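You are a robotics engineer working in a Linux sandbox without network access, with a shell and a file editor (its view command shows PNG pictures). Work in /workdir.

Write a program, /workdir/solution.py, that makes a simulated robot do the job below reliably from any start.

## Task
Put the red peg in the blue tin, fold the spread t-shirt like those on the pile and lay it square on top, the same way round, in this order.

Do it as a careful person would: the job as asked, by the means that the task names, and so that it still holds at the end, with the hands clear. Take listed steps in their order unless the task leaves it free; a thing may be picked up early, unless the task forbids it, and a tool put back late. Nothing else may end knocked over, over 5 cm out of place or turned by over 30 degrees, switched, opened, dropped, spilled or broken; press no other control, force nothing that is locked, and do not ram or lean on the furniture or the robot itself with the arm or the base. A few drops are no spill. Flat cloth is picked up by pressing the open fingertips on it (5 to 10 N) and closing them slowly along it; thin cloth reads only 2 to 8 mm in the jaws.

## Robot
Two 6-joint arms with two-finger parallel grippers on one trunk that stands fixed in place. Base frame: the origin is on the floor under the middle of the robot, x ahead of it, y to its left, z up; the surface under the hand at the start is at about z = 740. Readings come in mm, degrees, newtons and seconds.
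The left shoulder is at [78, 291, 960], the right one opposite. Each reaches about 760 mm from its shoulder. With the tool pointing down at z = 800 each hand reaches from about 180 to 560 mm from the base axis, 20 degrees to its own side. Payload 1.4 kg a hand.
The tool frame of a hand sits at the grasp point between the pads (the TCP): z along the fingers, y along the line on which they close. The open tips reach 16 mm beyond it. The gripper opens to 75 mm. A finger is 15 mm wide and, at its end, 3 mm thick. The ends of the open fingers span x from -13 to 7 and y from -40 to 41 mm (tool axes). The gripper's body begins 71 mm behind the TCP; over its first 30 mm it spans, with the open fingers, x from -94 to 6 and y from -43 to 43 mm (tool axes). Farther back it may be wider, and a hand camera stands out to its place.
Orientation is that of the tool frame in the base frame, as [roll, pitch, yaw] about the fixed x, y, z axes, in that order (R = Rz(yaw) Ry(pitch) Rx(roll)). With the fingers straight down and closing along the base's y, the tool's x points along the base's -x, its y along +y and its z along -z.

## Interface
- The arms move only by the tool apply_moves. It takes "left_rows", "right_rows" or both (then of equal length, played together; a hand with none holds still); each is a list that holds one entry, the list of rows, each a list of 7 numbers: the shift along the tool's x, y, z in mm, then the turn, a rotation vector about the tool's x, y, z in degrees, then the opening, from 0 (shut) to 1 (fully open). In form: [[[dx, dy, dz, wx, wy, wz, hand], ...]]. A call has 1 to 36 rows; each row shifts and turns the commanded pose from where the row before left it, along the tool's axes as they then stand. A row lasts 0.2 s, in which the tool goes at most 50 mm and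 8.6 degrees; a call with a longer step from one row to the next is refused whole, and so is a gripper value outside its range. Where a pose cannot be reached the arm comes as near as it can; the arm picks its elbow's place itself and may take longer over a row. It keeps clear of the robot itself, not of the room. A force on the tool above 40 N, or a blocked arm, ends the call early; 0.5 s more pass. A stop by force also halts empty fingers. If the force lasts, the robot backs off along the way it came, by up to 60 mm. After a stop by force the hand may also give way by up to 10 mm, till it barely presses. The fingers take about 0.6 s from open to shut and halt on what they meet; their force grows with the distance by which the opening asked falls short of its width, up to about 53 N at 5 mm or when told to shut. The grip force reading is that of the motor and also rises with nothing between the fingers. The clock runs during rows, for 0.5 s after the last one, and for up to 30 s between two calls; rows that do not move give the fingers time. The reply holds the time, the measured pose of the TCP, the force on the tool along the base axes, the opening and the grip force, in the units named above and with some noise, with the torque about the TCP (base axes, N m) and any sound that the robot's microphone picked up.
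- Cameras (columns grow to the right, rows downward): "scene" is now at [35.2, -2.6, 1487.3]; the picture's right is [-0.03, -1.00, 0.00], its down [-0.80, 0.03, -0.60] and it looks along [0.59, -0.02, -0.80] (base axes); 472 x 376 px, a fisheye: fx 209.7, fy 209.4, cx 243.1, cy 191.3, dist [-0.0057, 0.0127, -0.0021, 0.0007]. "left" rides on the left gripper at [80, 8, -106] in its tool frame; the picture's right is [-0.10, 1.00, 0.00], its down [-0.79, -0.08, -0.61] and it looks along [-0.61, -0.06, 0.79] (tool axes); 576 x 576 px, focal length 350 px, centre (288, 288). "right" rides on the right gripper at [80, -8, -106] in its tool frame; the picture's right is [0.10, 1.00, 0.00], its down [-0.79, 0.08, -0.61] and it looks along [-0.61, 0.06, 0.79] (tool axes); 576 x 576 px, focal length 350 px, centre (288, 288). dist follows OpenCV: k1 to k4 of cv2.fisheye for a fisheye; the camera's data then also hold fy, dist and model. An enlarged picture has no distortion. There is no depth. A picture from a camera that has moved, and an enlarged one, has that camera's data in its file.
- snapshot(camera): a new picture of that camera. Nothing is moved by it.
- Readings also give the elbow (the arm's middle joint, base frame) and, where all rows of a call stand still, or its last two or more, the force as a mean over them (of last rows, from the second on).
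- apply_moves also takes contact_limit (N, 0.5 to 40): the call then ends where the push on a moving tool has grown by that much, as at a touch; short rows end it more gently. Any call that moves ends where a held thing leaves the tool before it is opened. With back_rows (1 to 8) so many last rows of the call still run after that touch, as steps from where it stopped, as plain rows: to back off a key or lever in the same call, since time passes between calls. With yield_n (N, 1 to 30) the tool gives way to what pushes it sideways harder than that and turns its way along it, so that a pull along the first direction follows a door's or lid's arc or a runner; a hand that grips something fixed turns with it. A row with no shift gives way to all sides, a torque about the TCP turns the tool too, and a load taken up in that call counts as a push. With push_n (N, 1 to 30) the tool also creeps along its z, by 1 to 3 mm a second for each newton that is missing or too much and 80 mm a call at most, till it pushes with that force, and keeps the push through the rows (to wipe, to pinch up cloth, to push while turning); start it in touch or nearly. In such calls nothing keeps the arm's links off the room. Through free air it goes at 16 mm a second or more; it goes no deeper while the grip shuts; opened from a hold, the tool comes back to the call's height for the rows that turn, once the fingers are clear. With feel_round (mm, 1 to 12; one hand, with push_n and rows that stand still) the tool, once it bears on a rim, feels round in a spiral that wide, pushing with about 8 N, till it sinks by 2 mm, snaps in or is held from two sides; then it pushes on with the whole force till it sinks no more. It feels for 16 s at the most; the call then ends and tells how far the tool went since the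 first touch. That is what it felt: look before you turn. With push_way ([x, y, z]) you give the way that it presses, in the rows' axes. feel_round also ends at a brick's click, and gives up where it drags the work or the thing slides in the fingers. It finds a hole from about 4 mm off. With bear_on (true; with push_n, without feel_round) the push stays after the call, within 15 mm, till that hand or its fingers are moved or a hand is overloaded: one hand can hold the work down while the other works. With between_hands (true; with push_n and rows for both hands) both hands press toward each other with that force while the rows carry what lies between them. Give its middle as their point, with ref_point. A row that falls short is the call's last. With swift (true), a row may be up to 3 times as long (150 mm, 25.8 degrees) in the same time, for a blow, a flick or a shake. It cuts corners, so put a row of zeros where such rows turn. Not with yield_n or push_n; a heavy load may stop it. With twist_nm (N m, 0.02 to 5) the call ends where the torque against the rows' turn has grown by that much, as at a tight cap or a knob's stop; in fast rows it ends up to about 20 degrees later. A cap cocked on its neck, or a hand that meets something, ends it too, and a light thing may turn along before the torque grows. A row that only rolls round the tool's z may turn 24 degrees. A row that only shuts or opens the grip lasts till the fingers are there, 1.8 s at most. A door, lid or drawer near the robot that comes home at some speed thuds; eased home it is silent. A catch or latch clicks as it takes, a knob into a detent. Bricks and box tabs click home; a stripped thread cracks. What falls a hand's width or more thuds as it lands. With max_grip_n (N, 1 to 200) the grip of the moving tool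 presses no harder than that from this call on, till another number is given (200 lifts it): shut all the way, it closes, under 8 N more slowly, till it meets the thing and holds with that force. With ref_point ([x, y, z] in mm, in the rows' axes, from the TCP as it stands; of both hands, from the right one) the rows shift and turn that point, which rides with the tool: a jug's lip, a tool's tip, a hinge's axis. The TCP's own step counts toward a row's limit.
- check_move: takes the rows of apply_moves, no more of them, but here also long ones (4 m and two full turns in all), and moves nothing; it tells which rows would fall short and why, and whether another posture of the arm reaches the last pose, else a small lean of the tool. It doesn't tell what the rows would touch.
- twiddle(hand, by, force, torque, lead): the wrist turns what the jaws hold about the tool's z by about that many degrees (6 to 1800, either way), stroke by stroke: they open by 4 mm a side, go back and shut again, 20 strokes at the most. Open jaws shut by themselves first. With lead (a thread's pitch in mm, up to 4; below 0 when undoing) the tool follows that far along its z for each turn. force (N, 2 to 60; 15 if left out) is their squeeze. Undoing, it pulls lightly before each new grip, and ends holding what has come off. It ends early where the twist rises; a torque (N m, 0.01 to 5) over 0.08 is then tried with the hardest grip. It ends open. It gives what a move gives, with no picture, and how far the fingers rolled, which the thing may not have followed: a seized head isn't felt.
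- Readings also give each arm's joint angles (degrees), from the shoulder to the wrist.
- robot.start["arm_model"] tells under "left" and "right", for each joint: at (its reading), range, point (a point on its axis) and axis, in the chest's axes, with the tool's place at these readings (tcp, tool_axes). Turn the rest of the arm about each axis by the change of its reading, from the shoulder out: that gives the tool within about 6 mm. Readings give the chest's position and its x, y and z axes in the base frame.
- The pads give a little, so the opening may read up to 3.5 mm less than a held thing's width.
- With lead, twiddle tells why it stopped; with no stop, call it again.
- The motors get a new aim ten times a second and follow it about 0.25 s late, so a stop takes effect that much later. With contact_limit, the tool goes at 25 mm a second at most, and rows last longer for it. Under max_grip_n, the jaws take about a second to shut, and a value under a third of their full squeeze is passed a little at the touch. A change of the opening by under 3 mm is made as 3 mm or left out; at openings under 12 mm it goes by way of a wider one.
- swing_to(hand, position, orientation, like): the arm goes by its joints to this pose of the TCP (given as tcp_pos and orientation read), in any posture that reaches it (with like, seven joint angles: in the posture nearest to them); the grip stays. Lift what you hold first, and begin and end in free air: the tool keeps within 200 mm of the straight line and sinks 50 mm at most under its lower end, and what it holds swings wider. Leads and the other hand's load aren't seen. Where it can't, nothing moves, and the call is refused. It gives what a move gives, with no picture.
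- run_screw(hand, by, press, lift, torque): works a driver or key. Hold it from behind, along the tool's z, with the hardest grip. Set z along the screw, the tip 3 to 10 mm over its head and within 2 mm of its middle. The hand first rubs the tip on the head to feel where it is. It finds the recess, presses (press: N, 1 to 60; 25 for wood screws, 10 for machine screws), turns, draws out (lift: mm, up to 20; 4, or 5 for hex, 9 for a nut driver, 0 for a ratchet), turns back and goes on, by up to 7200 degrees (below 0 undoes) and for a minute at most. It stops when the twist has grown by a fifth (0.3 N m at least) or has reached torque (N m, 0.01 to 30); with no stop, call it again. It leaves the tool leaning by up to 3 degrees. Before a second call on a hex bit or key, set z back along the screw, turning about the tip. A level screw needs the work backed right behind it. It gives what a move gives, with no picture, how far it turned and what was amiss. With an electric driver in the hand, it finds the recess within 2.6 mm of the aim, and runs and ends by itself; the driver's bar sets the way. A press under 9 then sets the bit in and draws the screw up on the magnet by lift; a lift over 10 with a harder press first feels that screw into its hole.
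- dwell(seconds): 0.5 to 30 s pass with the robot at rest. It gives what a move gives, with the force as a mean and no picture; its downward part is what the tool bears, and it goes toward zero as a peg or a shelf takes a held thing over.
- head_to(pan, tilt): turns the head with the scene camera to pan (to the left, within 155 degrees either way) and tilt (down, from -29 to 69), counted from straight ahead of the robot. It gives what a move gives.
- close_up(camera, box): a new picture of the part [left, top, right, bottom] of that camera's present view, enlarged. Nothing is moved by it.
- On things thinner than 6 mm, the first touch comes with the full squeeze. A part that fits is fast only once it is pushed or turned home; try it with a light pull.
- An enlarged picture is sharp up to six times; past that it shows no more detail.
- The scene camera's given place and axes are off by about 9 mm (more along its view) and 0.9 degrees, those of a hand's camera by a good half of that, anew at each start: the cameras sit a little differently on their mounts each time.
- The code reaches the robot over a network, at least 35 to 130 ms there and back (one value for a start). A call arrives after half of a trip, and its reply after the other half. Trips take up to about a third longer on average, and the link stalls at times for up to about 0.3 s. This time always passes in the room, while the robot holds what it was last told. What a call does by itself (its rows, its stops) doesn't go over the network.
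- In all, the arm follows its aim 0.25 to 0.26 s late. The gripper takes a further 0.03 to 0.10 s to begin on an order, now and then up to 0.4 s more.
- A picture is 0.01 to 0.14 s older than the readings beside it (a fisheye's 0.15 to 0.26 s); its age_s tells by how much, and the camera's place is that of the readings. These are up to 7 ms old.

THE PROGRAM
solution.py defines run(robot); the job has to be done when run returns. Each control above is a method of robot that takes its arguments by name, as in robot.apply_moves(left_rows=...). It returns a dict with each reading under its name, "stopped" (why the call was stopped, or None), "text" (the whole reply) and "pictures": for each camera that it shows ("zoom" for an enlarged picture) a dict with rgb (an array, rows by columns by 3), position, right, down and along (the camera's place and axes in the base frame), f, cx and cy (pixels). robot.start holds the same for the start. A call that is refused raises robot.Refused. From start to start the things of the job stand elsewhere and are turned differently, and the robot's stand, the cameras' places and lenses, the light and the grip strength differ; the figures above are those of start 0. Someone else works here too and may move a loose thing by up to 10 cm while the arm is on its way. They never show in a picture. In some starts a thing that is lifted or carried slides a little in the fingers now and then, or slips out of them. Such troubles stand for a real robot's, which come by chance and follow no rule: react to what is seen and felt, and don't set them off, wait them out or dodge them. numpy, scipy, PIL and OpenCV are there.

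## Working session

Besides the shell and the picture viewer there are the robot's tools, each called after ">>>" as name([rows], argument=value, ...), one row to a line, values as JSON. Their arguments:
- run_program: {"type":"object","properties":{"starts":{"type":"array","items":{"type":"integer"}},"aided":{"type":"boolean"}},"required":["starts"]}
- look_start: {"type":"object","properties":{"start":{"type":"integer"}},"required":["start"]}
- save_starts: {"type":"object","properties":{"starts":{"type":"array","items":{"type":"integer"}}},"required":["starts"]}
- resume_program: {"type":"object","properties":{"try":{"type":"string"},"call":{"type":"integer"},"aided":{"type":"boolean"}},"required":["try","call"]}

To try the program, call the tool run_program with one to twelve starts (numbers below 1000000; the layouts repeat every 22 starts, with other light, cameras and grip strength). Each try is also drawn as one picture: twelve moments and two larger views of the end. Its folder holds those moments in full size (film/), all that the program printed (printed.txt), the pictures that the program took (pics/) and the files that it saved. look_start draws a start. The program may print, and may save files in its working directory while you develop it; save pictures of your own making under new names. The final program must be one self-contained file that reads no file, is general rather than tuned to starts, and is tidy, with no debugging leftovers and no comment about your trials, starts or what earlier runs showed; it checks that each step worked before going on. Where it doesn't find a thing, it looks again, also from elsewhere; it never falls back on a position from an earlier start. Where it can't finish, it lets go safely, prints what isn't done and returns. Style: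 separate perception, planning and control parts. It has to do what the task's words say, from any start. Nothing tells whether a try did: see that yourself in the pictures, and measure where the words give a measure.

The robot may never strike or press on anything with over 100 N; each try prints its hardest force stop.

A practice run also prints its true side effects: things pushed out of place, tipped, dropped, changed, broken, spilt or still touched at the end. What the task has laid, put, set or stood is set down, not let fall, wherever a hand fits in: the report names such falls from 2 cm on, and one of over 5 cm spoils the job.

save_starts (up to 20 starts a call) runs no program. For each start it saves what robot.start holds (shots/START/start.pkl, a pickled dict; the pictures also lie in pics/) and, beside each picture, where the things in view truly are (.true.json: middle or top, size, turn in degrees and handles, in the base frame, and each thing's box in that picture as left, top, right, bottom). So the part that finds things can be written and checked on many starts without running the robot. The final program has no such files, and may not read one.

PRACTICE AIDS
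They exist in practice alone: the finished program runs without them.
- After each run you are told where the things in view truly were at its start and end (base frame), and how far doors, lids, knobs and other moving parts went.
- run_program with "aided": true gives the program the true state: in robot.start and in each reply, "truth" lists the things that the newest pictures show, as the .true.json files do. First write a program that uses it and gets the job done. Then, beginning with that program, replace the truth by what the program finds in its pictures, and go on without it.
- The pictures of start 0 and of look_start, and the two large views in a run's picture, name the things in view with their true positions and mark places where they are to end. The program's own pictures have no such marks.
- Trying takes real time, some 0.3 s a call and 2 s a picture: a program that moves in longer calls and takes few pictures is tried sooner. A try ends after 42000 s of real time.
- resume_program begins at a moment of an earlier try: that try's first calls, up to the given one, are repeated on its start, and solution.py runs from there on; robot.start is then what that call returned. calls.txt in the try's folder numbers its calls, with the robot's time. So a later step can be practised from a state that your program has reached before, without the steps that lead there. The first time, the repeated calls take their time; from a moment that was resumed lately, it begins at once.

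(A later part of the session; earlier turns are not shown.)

```bash
cd /workdir; cat dev/src/10_base.py dev/src/20_perception.py
```

```text
"""Put the red peg in the blue tin, fold the t-shirt and lay it on the pile.

Lengths are in mm and angles in degrees, in the base frame. A hand's pose is the
place of its fingertips and the orientation of its tool frame.
"""
from collections import namedtuple
from contextlib import contextmanager, suppress

import cv2
import numpy as np
from scipy.ndimage import gaussian_filter1d
from scipy.optimize import least_squares
from scipy.spatial import cKDTree
from scipy.spatial.transform import Rotation

HANDS = ("left", "right")
TABLE_Z = 740.0
CLOTH_Z = TABLE_Z + 2.5
FULL_OPENING = 75.0
FINGERTIPS = np.array([3.0, 0.0, 16.0])     # in the tool frame
UP = np.array([0.0, 0.0, 1.0])

Pose = namedtuple("Pose", "tip axes")       # one pose, or a path of stacked poses


class Trouble(Exception):
    """A step cannot be carried out."""


class Slip(Trouble):
    """A move ended because what the fingers held left them."""


# A picture that makes no sense may also end a computation with one of the others.
MISHAPS = (Trouble, ArithmeticError, LookupError, ValueError, cv2.error)


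# ======================================================================
# Geometry and kinematics
# ======================================================================

def turn(vector):
    """Rotation matrices of rotation vectors given in degrees."""
    vector = np.asarray(vector, float)
    flat = Rotation.from_rotvec(vector.reshape(-1, 3), degrees=True).as_matrix()
    return flat.reshape(vector.shape + (3,))


def turn_vector(matrix):
    return Rotation.from_matrix(matrix).as_rotvec(degrees=True)


def apply(matrix, vector):
    return np.einsum("...ij,...j->...i", matrix, vector)


def inverse(matrix):
    return np.swapaxes(matrix, -1, -2)


def dot(a, b):
    return np.sum(a * b, -1)


def norm(vector):
    return np.linalg.norm(vector, axis=-1)


def unit(vector):
    return vector / np.maximum(norm(vector), 1e-9)[..., None]


def wrap(angle):
    return (angle + 180) % 360 - 180


def heading_of(vector):
    return np.degrees(np.arctan2(vector[..., 1], vector[..., 0]))


def toward(heading):
    """Level unit vectors of these headings."""
    angle = np.radians(heading)
    return np.stack([np.cos(angle), np.sin(angle), 0 * angle], -1)


def at_height(points, z):
    points = np.asarray(points, float)[..., :2]
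    return np.concatenate([points, np.broadcast_to(z, points.shape[:-1])[..., None]], -1)


def nearest_rotation(matrix):
    left, _, right = np.linalg.svd(matrix)
    return left @ right


def hand_axes(yaw, pitch=0.0, roll=0.0):
    """Fingers down, closing across the heading yaw, then leaned.

    Pitch swings the fingers toward that heading and keeps both tips level;
    roll swings them to the left of it.
    """
    yaw, pitch, roll = (np.asarray(a, float)[..., None] for a in (yaw, pitch, roll))
    return (turn(yaw * UP) @ turn(roll * [1, 0, 0]) @ turn(pitch * [0, -1, 0])
            @ np.diag([-1.0, 1.0, -1.0]))


def resample(points, step):
    """Evenly spaced rows along a polyline; the first three columns give its length."""
    points = np.asarray(points, float)
    along = np.r_[0, np.cumsum(norm(np.diff(points[:, :3], axis=0)))]
    marks = np.linspace(0, along[-1], int(np.ceil(along[-1] / step)) + 1)
    return np.stack([np.interp(marks, along, column) for column in points.T], 1)


class Frame(namedtuple("Frame", "origin heading")):
    """A level frame: u runs along the heading and v to the left of it."""

    def point(self, u, v, z=CLOTH_Z):
        u, v = np.asarray(u, float)[..., None], np.asarray(v, float)[..., None]
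        flat = (np.asarray(self.origin)[..., :2] + u * toward(self.heading)[..., :2]
                + v * toward(self.heading + 90)[..., :2])
        return at_height(flat, z)

    def local(self, points):
        offset = np.asarray(points)[..., :2] - np.asarray(self.origin)[:2]
        return np.stack([offset @ toward(self.heading + a)[:2] for a in (0, 90)], -1)

    def moved(self, u=0.0, v=0.0, by=0.0):
        return Frame(self.point(u, v)[..., :2], self.heading + by)


class Arm:
    """Kinematics of one arm, and how its true joints differ from their readings."""

    USED = [0, 1, 3, 4, 5, 6]       # the readings of the joints that exist
    STRAIGHTEST_ELBOW = 36.0
    LINK_KG = (1.3, 1.0, 0.45, 1.0)

    def __init__(self, start, hand):
        model, chest = start["arm_model"][hand], np.array(start["chest position"])
        self.home = np.array(model["at"])[self.USED]
        self.limits = np.array(model["range"])[self.USED]
        self.limits[2, 0] = self.STRAIGHTEST_ELBOW
        self.pivots = np.array(model["point"])[self.USED] + chest
        self.hinges = unit(np.array(model["axis"])[self.USED])
        self.axes = nearest_rotation(np.array(model["tool_axes"]).T)
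        self.tip = np.array(model["tcp"]) + chest + self.axes @ FINGERTIPS
        self.wrist = self.pivots[5] + self.hinges[5] * dot(
            self.pivots[4] - self.pivots[5], self.hinges[5])
        self.offset = np.zeros(6)       # true angle less reading, without load
        self.sag = np.zeros(6)          # the same for each N m of load

    def chain(self, joints):
        """The hand's pose, and the pivot and axis of every joint."""
        rotation, shift = np.eye(3), np.zeros(joints.shape[:-1] + (3,))
        pivots, hinges = [], []
        for i, (pivot, hinge) in enumerate(zip(self.pivots, self.hinges)):
            pivots.append(apply(rotation, pivot) + shift)
            hinges.append(apply(rotation, hinge) + 0 * shift)
            rotation = rotation @ turn((joints[..., i, None] - self.home[i]) * hinge)
            shift = pivots[-1] - apply(rotation, pivot)
        pose = Pose(apply(rotation, self.tip) + shift, rotation @ self.axes)
        return pose, np.stack(pivots, -2), np.stack(hinges, -2)

    def pose(self, joints):
        return self.chain(joints)[0]

    def solve(self, pose):
        """Elbow-up joint angles for a pose, and their least distance from a limit."""
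        base, shoulder, elbow, knuckle = self.pivots[:4]
        whole = pose.axes @ self.axes.T
        wrist = pose.tip + apply(whole, self.wrist - self.tip)
        pointing = apply(whole, self.hinges[5])
        heading, home_heading = heading_of(wrist - base), heading_of(self.wrist - base)

        def planar(vector, facing=home_heading):
            return vector[..., 2] + 1j * dot(vector, toward(facing))

        upper, fore, last = (planar(b - a) for a, b in (
            (shoulder, elbow), (elbow, knuckle), (knuckle, self.wrist)))
        last_turn = np.angle(planar(pointing, heading) / planar(self.hinges[5]))
        span = (planar(wrist - base, heading) - last * np.exp(1j * last_turn)
                - planar(shoulder - base))
        cosine = (abs(span) ** 2 - abs(upper) ** 2 - abs(fore) ** 2) / (2 * abs(upper * fore))
        bent = abs(fore) * np.exp(1j * np.arccos(np.clip(cosine, -1, 1)))
        upper_now = span / (abs(upper) + bent)
        turns = np.degrees(np.stack(np.broadcast_arrays(
            0, np.angle(upper_now / upper), np.angle(upper_now * bent / fore), last_turn), -1))
        across = toward(home_heading + 90)
        swivel = wrap(heading - home_heading)
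        rest = inverse(turn(swivel[..., None] * UP) @ turn(turns[..., 3:] * across)) @ whole
        fifth, sixth = self.hinges[4:]
        side = np.cross(fifth, sixth)
        leaned = apply(rest, sixth)
        lean = np.degrees(np.arctan2(leaned @ side, leaned @ sixth))
        rolled = apply(inverse(turn(lean[..., None] * fifth)) @ rest, fifth)
        roll = np.degrees(np.arctan2(rolled @ np.cross(sixth, fifth), rolled @ fifth))
        joints = wrap(self.home + np.concatenate([
            swivel[..., None] * np.sign(self.hinges[0, 2]),
            np.diff(turns, axis=-1) * np.sign(self.hinges[1:4] @ across),
            lean[..., None], roll[..., None]], -1))
        margin = np.minimum(joints - self.limits[:, 0], self.limits[:, 1] - joints).min(-1)
        return joints, margin - 100 * np.maximum(abs(cosine) - 1, 0)

    def reach(self, pose):
        """The same as solve, with each pose leaned as little as it takes to be reached."""
        leans = np.arange(3, 19, 3)[:, None, None] * toward(np.arange(0, 360, 45))
        leans = turn(np.r_[np.zeros((1, 3)), leans.reshape(-1, 3)])
        joints, margin = self.solve(Pose(pose.tip[..., None, :], leans @ pose.axes[..., None, :, :]))
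        best = np.argmax(np.minimum(margin, 0), -1)[..., None, None]
        return np.take_along_axis(joints, best, -2)[..., 0, :], margin.max(-1)

    def loads(self, joints):
        """Roughly the torque of the arm's own weight about each joint, in N m."""
        pose, pivots, hinges = self.chain(joints)
        places = ((pivots[..., 1, :] + pivots[..., 2, :]) / 2,
                  (pivots[..., 2, :] + pivots[..., 3, :]) / 2,
                  pivots[..., 4, :], pivots[..., 5, :] + 40 * pose.axes[..., 2])
        torque = 0
        for place, kg, last in zip(places, self.LINK_KG, (1, 2, 3, 5)):
            lever = place[..., None, :] - pivots
            torque = torque + dot(np.cross(lever, -9.81e-3 * kg * UP), hinges) * (np.arange(6) <= last)
        return torque

    def error(self, joints):
        """True joint angles less their readings."""
        return self.offset + self.sag * self.loads(joints)

    def bearing(self, points):
        """Heading from the arm's base to these points."""
        return heading_of(np.asarray(points)[..., :2] - self.pivots[0, :2])


# ======================================================================
# Perception
# ======================================================================

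def robust_fit(residuals, spread, scales):
    """Parameters that make the residuals small, whatever their outliers.

    Each parameter is held near zero by its spread; a residual counts as an
    outlier beyond the scale, which is stepped through from coarse to fine.
    """
    spread = np.asarray(spread, float)
    x, steps = np.zeros(len(spread)), np.eye(len(spread))
    for scale in scales:
        misfit = residuals(x * spread)
        slope = np.stack([residuals((x + 0.01 * s) * spread) - misfit for s in steps], 1) / 0.01
        weight = 0.25 / (scale ** 2 + misfit ** 2)
        x -= np.linalg.solve(slope.T @ (slope * weight[:, None]) + steps,
                             slope.T @ (weight * misfit) + x)
    return x * spread


def meet_level(origin, rays, z):
    """Where rays from an origin meet the level z."""
    return origin + rays * ((z - origin[..., 2]) / np.minimum(rays[..., 2], -0.02))[..., None]


def grown(mask, size):
    return cv2.dilate(mask.astype(np.uint8), np.ones((size, size))) > 0


def shrunk(mask, size):
    return cv2.erode(mask.astype(np.uint8), np.ones((size, size))) > 0


def blobs(mask):
    """The borders of a mask's patches, in pixels, largest first."""
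    found = cv2.findContours(mask.astype(np.uint8), cv2.RETR_EXTERNAL, cv2.CHAIN_APPROX_NONE)[0]
    found = sorted(found, key=cv2.contourArea, reverse=True)
    return [border[:, 0] + 0.5 for border in found if len(border) > 12]


def area_of(polygon):
    return cv2.contourArea(np.float32(polygon[:, :2]))


def centroid_of(polygon):
    moments = cv2.moments(np.float32(polygon[:, :2]))
    return np.array([moments["m10"], moments["m01"]]) / moments["m00"]


class View:
    """An undistorted picture, sorted into colours, with its camera's place and axes."""

    def __init__(self, picture):
        self.origin = np.array(picture["position"], float)
        self.axes = nearest_rotation(np.c_[picture["right"], picture["down"], picture["along"]])
        self.focal, self.centre = picture["f"], np.array([picture["cx"], picture["cy"]])
        r, g, b = cv2.split(cv2.GaussianBlur(np.float32(picture["rgb"]), (0, 0), 1.0))
        self.brightness, self.tints = g, np.dstack([r, g, b]) / (r + g + b + 10)[..., None]
        yellow_from = np.minimum(0.15 * (g + b + 20), 0.6 * (255 - b) + 4)
        self.cloth = (g - b > yellow_from) & (g > 0.5 * r) & (r > 35)
        self.table = (b - g > 0.02 * (g + b + 20)) & (r > 1.15 * g) & (b > 0.6 * r) & (r > 25)
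        self.red = (r > 1.9 * g) & (r > 1.6 * b) & (r > 50) & (b > 0.55 * g)
        self.blue = (b > 1.25 * r) & (b > 1.1 * g) & (b > 20)

    def rays(self, pixels):
        """Directions in the camera's own axes."""
        return at_height((pixels - self.centre) / self.focal, 1.0)

    def on_level(self, pixels, z):
        return meet_level(self.origin, self.rays(pixels) @ self.axes.T, z)

    def pixels(self, points):
        own = (points - self.origin) @ self.axes
        return self.centre + self.focal * own[..., :2] / np.maximum(own[..., 2:], 1.0)

    def covered_by(self, points):
        """Mask of the convex hull of these points."""
        mask = np.zeros(self.cloth.shape, np.uint8)
        hull = cv2.convexHull(np.int32(np.clip(self.pixels(points), -5000, 5000)))
        return cv2.fillConvexPoly(mask, hull, 1) > 0

    def from_above(self, image, frame, z, half, step):
        """An image of this view redrawn on the level z: rows go along u, columns along v."""
        marks = np.arange(-half, half + step / 2, step)
        pixels = np.float32(self.pixels(frame.point(*np.meshgrid(marks, marks, indexing="ij"), z)) - 0.5)
        return cv2.remap(np.float32(image), pixels, None, cv2.INTER_LINEAR, borderMode=cv2.BORDER_REPLICATE)

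    def cloth_edge(self, count=400):
        """Pixels where cloth borders on the bare table."""
        edge = self.cloth & ~shrunk(self.cloth, 3) & grown(shrunk(self.table, 3), 9)
        rows, columns = np.nonzero(edge & grown(shrunk(self.cloth, 7), 11))
        keep = np.linspace(0, len(rows) - 1, min(count, len(rows))).astype(int)
        return np.c_[columns[keep], rows[keep]] + 0.5


def fisheye_pixels(picture, points):
    own = (points - picture["position"]) @ np.c_[picture["right"], picture["down"], picture["along"]]
    angle = np.arctan2(norm(own[:, :2]), own[:, 2])
    angle *= 1 + sum(k * angle ** (2 * i + 2) for i, k in enumerate(picture["dist"]))
    return unit(own[:, :2]) * angle[:, None] * picture["f"] + [picture["cx"], picture["cy"]]


class Outline:
    """A closed curve in a plane that tells how far points lie outside it."""

    def __init__(self, points):
        closed = at_height(np.r_[points, points[:1]], 0)
        self.points = resample(closed, 2.0)[:-1, :2]
        tangent = np.roll(self.points, -2, 0) - np.roll(self.points, 2, 0)
        sense = np.sign(cv2.contourArea(np.float32(self.points), True))
        self.normals = unit(tangent[:, ::-1] * [1, -1]) * sense
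        self.tree = cKDTree(self.points)

    def distance(self, points):
        offset = points[..., :2]
        nearest = self.tree.query(offset)[1]
        offset = offset - self.points[nearest]
        across = dot(offset, self.normals[nearest])
        return np.where(norm(offset) > 3, np.copysign(norm(offset), across), across)


def smoothed(border):
    return gaussian_filter1d(border, 1.2, axis=0, mode="wrap")


def find_table(view):
    """The corners of the table top, as far as it is in view."""
    patches = [b for b in blobs(shrunk(view.table, 5)) if area_of(b) > 600]
    if not patches:
        raise Trouble("the table is not to be seen")
    hull = cv2.convexHull(np.float32(np.concatenate(patches)))[:, 0]
    return view.on_level(hull, TABLE_Z)


def find_shirts(view, table):
    """The borders of the spread shirt and of the pile, in pixels."""
    def area(border):
        return area_of(view.on_level(border, CLOTH_Z))

    washed_out = (view.brightness > 1.5 * np.median(view.brightness[view.table])) & ~view.table
    on_table = view.covered_by(np.r_[table, table + 25 * UP, table - [25, 0, 0]])
    borders = sorted(blobs(grown(shrunk((view.cloth | washed_out) & on_table, 3), 3)), key=area, reverse=True)
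    if len(borders) < 2 or area(borders[0]) < 300 ** 2 or area(borders[1]) < 150 ** 2:
        raise Trouble("the spread shirt and the pile are not both to be seen")
    return borders[:2]


def shirt_frame(border):
    """The frame of a spread shirt with this border: u from the hem up, v to the left."""
    middle = centroid_of(border)
    tree = cKDTree(border[:, :2])

    def lopsidedness(heading):
        frame = Frame(middle, heading)
        u, v = frame.local(border[::4]).T
        return np.mean(np.minimum(tree.query(frame.point(u, -v)[:, :2])[0], 30))

    heading = min(np.arange(-90, 90, 3.0), key=lopsidedness)
    heading = min(heading + np.arange(-3, 3, 0.25), key=lopsidedness)
    u, v = Frame(middle, heading).local(border).T
    frame = Frame(middle, wrap(heading + (180 if u[np.argmax(abs(v))] < 0 else 0)))
    return frame.moved(np.percentile(frame.local(border)[:, 0], 6))


class Shirt:
    """A flat shirt's shape, from its border in its own frame, and the place of its print."""

    def __init__(self, border, print_at):
        self.outline, self.print_at = Outline(border), print_at
        u, v = border.T
        self.length, self.half_span = u.max(), np.ptp(v) / 2
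        self.half_width = np.median(abs(v[(u > 0.1 * self.length) & (u < 0.4 * self.length)]))

    def shoulder_drop(self, v):
        """How far the shoulders lie below the top of the collar, so far from the middle line."""
        u, across = self.outline.points.T
        return self.length - np.mean(u[(abs(abs(across) - v) < 4) & (u > self.length / 2)])

    def doubled(self, length):
        """The outline when so much of the shirt is left on top and the hem lies under that."""
        border = abs(self.outline.points[:, :1] - self.length + length)
        return Outline(cv2.convexHull(np.float32(np.c_[border, self.outline.points[:, 1]]))[:, 0])


class Motif:
    """The print on the chest, which tells where a shirt lies and which way round."""

    HALF = 54.0
    LIKE = 0.6      # the least likeness at which a print counts as found

    def __init__(self, view, frame, z):
        self.patterns = {step: view.from_above(view.tints, frame, z, self.HALF, step) for step in (1, 3)}

    def match(self, view, frame, z, reach, step):
        seen = view.from_above(view.tints, frame, z, self.HALF + reach, step)
        scores = cv2.matchTemplate(seen, self.patterns[step], cv2.TM_CCOEFF_NORMED)
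        place = np.unravel_index(np.argmax(scores), scores.shape)
        return frame.moved(*(step * np.array(place) - reach)), float(scores[place])

    def locate(self, view, guess, z, reach=60, swing=36):
        """The frame at the middle of the print near a guess, and the likeness, up to 1."""
        best = guess, 0.0
        for step, reach, swing, by in ((3, reach, swing, 6), (1, 5, 6, 1.5), (1, 3, 1, 0.5)):
            best = max((self.match(view, best[0].moved(by=angle), z, reach, step)
                        for angle in np.arange(-swing, swing + by / 2, by)), key=lambda found: found[1])
        return best


# A folded shirt: a frame at the middle of its lower end, its size, and how far up it the print lies.
Slab = namedtuple("Slab", "frame length width top print_at")


def slab_corners(slab):
    return slab.frame.point(np.array([0, 1, 1, 0]) * slab.length,
                            np.array([-0.5, -0.5, 0.5, 0.5]) * slab.width, slab.top)


def border_round(view, point):
    """The border of the patch of cloth in which a point lies."""
    pixel, borders = view.pixels(point).tolist(), blobs(grown(shrunk(view.cloth, 3), 3))
    if not borders:
        raise Trouble("no cloth is to be seen")
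    return max(borders, key=lambda border: cv2.pointPolygonTest(np.float32(border), pixel, True))


def misshape(view, frame, outline):
    """How far most of a shirt's edge keeps to the outline that it should have in this frame."""
    border = border_round(view, frame.point(*centroid_of(outline.points)))
    return np.percentile(abs(outline.distance(frame.local(view.on_level(border, CLOTH_Z)))), 85)


def lower_edge(view, motif, z, across):
    """How far the cloth reaches below the print in the frame motif, at these distances from it."""
    half = 130
    cloth = view.from_above(view.cloth, motif, z, half, 1) > 0.5
    below = cloth[half::-1, np.int32(across) + half]
    return np.median(np.argmin(below, 0))


def right_edges(view, slab):
    """How far right of a slab's middle line cloth ends, all along its lower and its upper half.

    Places where the cloth does not border on the bare table are left out.
    """
    half, middle = 170, slab.frame.moved(slab.length / 2)
    cloth, table = (view.from_above(mask, middle, slab.top, half, 1)[:, :half] > 0.5
                    for mask in (view.cloth, grown(view.table, 9)))
    first, rows = np.argmax(cloth, 1), np.arange(len(cloth))
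    seen = cloth.any(1) & table[rows, first] & (abs(abs(rows - half) / slab.length - 0.25) < 0.16)
    return [half - first[seen & part] for part in (rows < half, rows > half)]


def measure_slab(view, motif, top):
    """The folded shirt whose print lies in the frame motif."""
    border = border_round(view, motif.point(0, 0, top))
    u, v = motif.local(view.on_level(border, top - 11)).T
    beside = (u > 0.5 * u.min()) & (u < 0.7 * u.max())
    width = np.median(v[beside & (v > 0)]) - np.median(v[beside & (v < 0)])
    print_at = -np.median(u[(u < 0) & (abs(v) < 0.35 * width)])
    return Slab(motif.moved(-print_at), print_at + u.max(), width, top, print_at)


def find_print(view, border):
    """The pixel at the middle of the print that lies within a border of cloth."""
    inside = cv2.fillPoly(np.zeros(view.cloth.shape, np.uint8), [np.int32(border)], 1) > 0
    depth = cv2.distanceTransform(np.uint8(inside & ~view.cloth), cv2.DIST_L2, 5)
    cores = blobs(depth > max(0.4 * depth.max(), 2))
    if not cores:
        raise Trouble("the spread shirt's print is not to be seen")
    return centroid_of(cores[0])


def crossing(sights):
    """The point nearest to the rays through one pixel in each of several views."""
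    rays = [unit(view.axes @ view.rays(pixel)) for view, pixel in sights]
    across = [np.eye(3) - np.outer(ray, ray) for ray in rays]
    return np.linalg.solve(sum(across), sum(a @ view.origin for a, (view, _) in zip(across, sights)))


Tin = namedtuple("Tin", "centre radius height")


class Block(namedtuple("Block", "frame length width height")):
    """A box on the table. Its frame lies at its middle."""

    @property
    def centre(self):
        return self.frame.origin


def block_corners(block, base=TABLE_Z):
    u, v, z = np.meshgrid([-0.5, 0.5], [-0.5, 0.5], [0, 1])
    return block.frame.point(u * block.length, v * block.width, base + z * block.height).reshape(-1, 3)


def tin_rims(tin):
    circle = at_height(tin.centre, 0) + tin.radius * toward(np.arange(0, 360, 7.5))
    return np.r_[at_height(circle, TABLE_Z), at_height(circle, TABLE_Z + tin.height)]


def fit_silhouette(sights, corners, spread):
    """Parameters of a convex solid whose silhouettes match the borders seen in views."""
    ways = toward(np.arange(0, 360, 7.5))[:, :2].T
    seen = []
    for view, border in sights:
        outermost = border[np.argmax(border @ ways, 0)]
        inside = np.all((outermost > 3) & (outermost < np.array(view.cloth.shape[::-1]) - 3), 1)
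        size = norm(corners(np.zeros(len(spread))).mean(0) - view.origin) / view.focal
        seen.append((view, ways[:, inside], np.max(border @ ways[:, inside], 0), size))

    def misfit(x):
        points = corners(x)
        return 3 * np.concatenate([(np.max(view.pixels(points) @ way, 0) - reach) * size
                                   for view, way, reach, size in seen])

    return robust_fit(misfit, spread, (60, 30, 15, 10, 6, 4, 4, 4))


def fit_block(sights, guess, size_spread, base=TABLE_Z):
    def block(x):
        return Block(guess.frame.moved(*x[:3]), *(np.array(guess[1:]) + x[3:]))

    return block(fit_silhouette(sights, lambda x: block_corners(block(x), base),
                                [20, 20, 15, *size_spread]))


def rough_block(points, height):
    """The smallest box round points on a level, its length the longer side."""
    middle, (length, width), heading = cv2.minAreaRect(np.float32(points[:, :2]))
    if width > length:
        length, width, heading = width, length, heading + 90
    return Block(Frame(np.array(middle), (heading + 90) % 180 - 90), length, width, height)


def find_peg(view, allowed, base=TABLE_Z):
    """The red peg, lying at this height within the mask allowed."""
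    for border in blobs(shrunk(grown(view.red & allowed, 5), 5)):
        peg = rough_block(view.on_level(border, base + 8), 16.0)
        if 45 < peg.length < 110 and 8 < peg.width < 45:
            return fit_block([(view, border)], peg._replace(width=18.0), [8, 3, 1], base)
    return None


def find_tin(view, allowed, known=None):
    """The blue tin within the mask allowed; a known one lends its size."""
    parts = [b for b in blobs(grown(shrunk(view.blue & allowed, 3), 3))
             if area_of(view.on_level(b, TABLE_Z + 25)) > 300]
    if not parts:
        return None
    border = np.concatenate(parts)
    centre, radius = cv2.minEnclosingCircle(np.float32(view.on_level(border, TABLE_Z + 25)[:, :2]))
    if not 30 < radius < 110:
        return None
    size, spread = (known[1:], [0.5, 0.5]) if known else ((0.85 * radius, 40.0), [15, 15])

    def tin(x):
        return Tin(centre + x[:2], *(size + x[2:]))

    return tin(fit_silhouette([(view, border)], lambda x: tin_rims(tin(x)), [30, 30, *spread]))


Shot = namedtuple("Shot", "joints origin axes view")    # the camera's place in the hand's frame


def fingertip_shift(shots, gap):
    """How far the hand's camera truly sits from its given place, by where the tips show."""
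    image = np.max([shot.view.brightness for shot in shots], 0)
    origin, axes, view = np.mean([s.origin for s in shots], 0), shots[0].axes, shots[0].view
    equations, values = [np.eye(3) / 15], [np.zeros(3)]
    for side in (-1, 1):
        tip = np.array([3.0, side * (gap / 2 + 1.7), 0.0]) - origin
        own = tip @ axes
        left, top = np.int32(view.centre + view.focal * own[:2] / own[2]) - [35, 40]
        window = image[top:top + 85, left:left + 70]
        dark, light = np.percentile(window[-15:], 10), np.percentile(window[:8], 10)
        if light < 1.6 * dark:
            return np.zeros(3)
        border = blobs(window < (dark + light) / 2)[0]
        end = border[border[:, 1] < border[:, 1].min() + 1.5].mean(0) + [left, top - 1]
        ray = unit(axes @ view.rays(end))
        equations.append(np.eye(3) - np.outer(ray, ray))
        values.append(equations[-1] @ tip)
    return np.linalg.lstsq(np.concatenate(equations), np.concatenate(values), rcond=None)[0]


def calibrate(arms, shots, shifts, scene, border):
    """Make the hands' views of the shirt's edge agree with its border in the scene view.

    Sets the arms' joint errors and returns the scene camera's error (shift, turn),
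    each hand camera's turn about the fingertips and the misfit left.
    """
    scene_rays = scene.rays(border) @ scene.axes.T
    given = Outline(scene.on_level(border, CLOTH_Z))
    data = {}
    for hand in HANDS:
        rays, owners = [], []
        for i, shot in enumerate(shots[hand]):
            edge = shot.view.cloth_edge(110)
            edge = edge[abs(given.distance(shot.view.on_level(edge, CLOTH_Z))) < 55]
            rays.append(shot.view.rays(edge) @ shot.axes.T)
            owners += [i] * len(edge)
        joints = np.array([shot.joints for shot in shots[hand]])
        origins = np.array([shot.origin for shot in shots[hand]]) + shifts[hand]
        data[hand] = joints, arms[hand].loads(joints), origins, np.concatenate(rays), owners

    def unpack(x):
        for hand, own in zip(HANDS, x[6:].reshape(2, -1)):
            arms[hand].offset, arms[hand].sag = own[:6], np.r_[0, own[6:10], 0]
            yield hand, turn(own[10:])

    def misfit(x):
        outline = Outline(meet_level(scene.origin + x[:3], scene_rays @ turn(x[3:6]).T, CLOTH_Z))
        parts = []
        for hand, mount in unpack(x):
            arm, (joints, loads, origins, rays, owners) = arms[hand], data[hand]
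            pose = arm.pose(joints + arm.offset + arm.sag * loads)
            eye = (pose.tip + apply(pose.axes @ mount, origins))[owners]
            points = meet_level(eye, apply((pose.axes @ mount)[owners], rays), CLOTH_Z)
            blur = 0.5 + norm(points - eye) ** 2 / (eye[:, 2] - CLOTH_Z) / 600
            parts.append(outline.distance(points) / blur)
        return np.concatenate(parts)

    per_hand = [1, 1, 1, 2.5, 2.5, 2.5] + [0.12, 0.15, 0.8, 0.8] + [0.4] * 3
    x = robust_fit(misfit, [6] * 3 + [0.6] * 3 + per_hand * 2, (20, 20, 10, 10, 5, 5, 3, 2, 2, 2))
    return x[:6], dict(unpack(x)), np.median(abs(misfit(x)))
```

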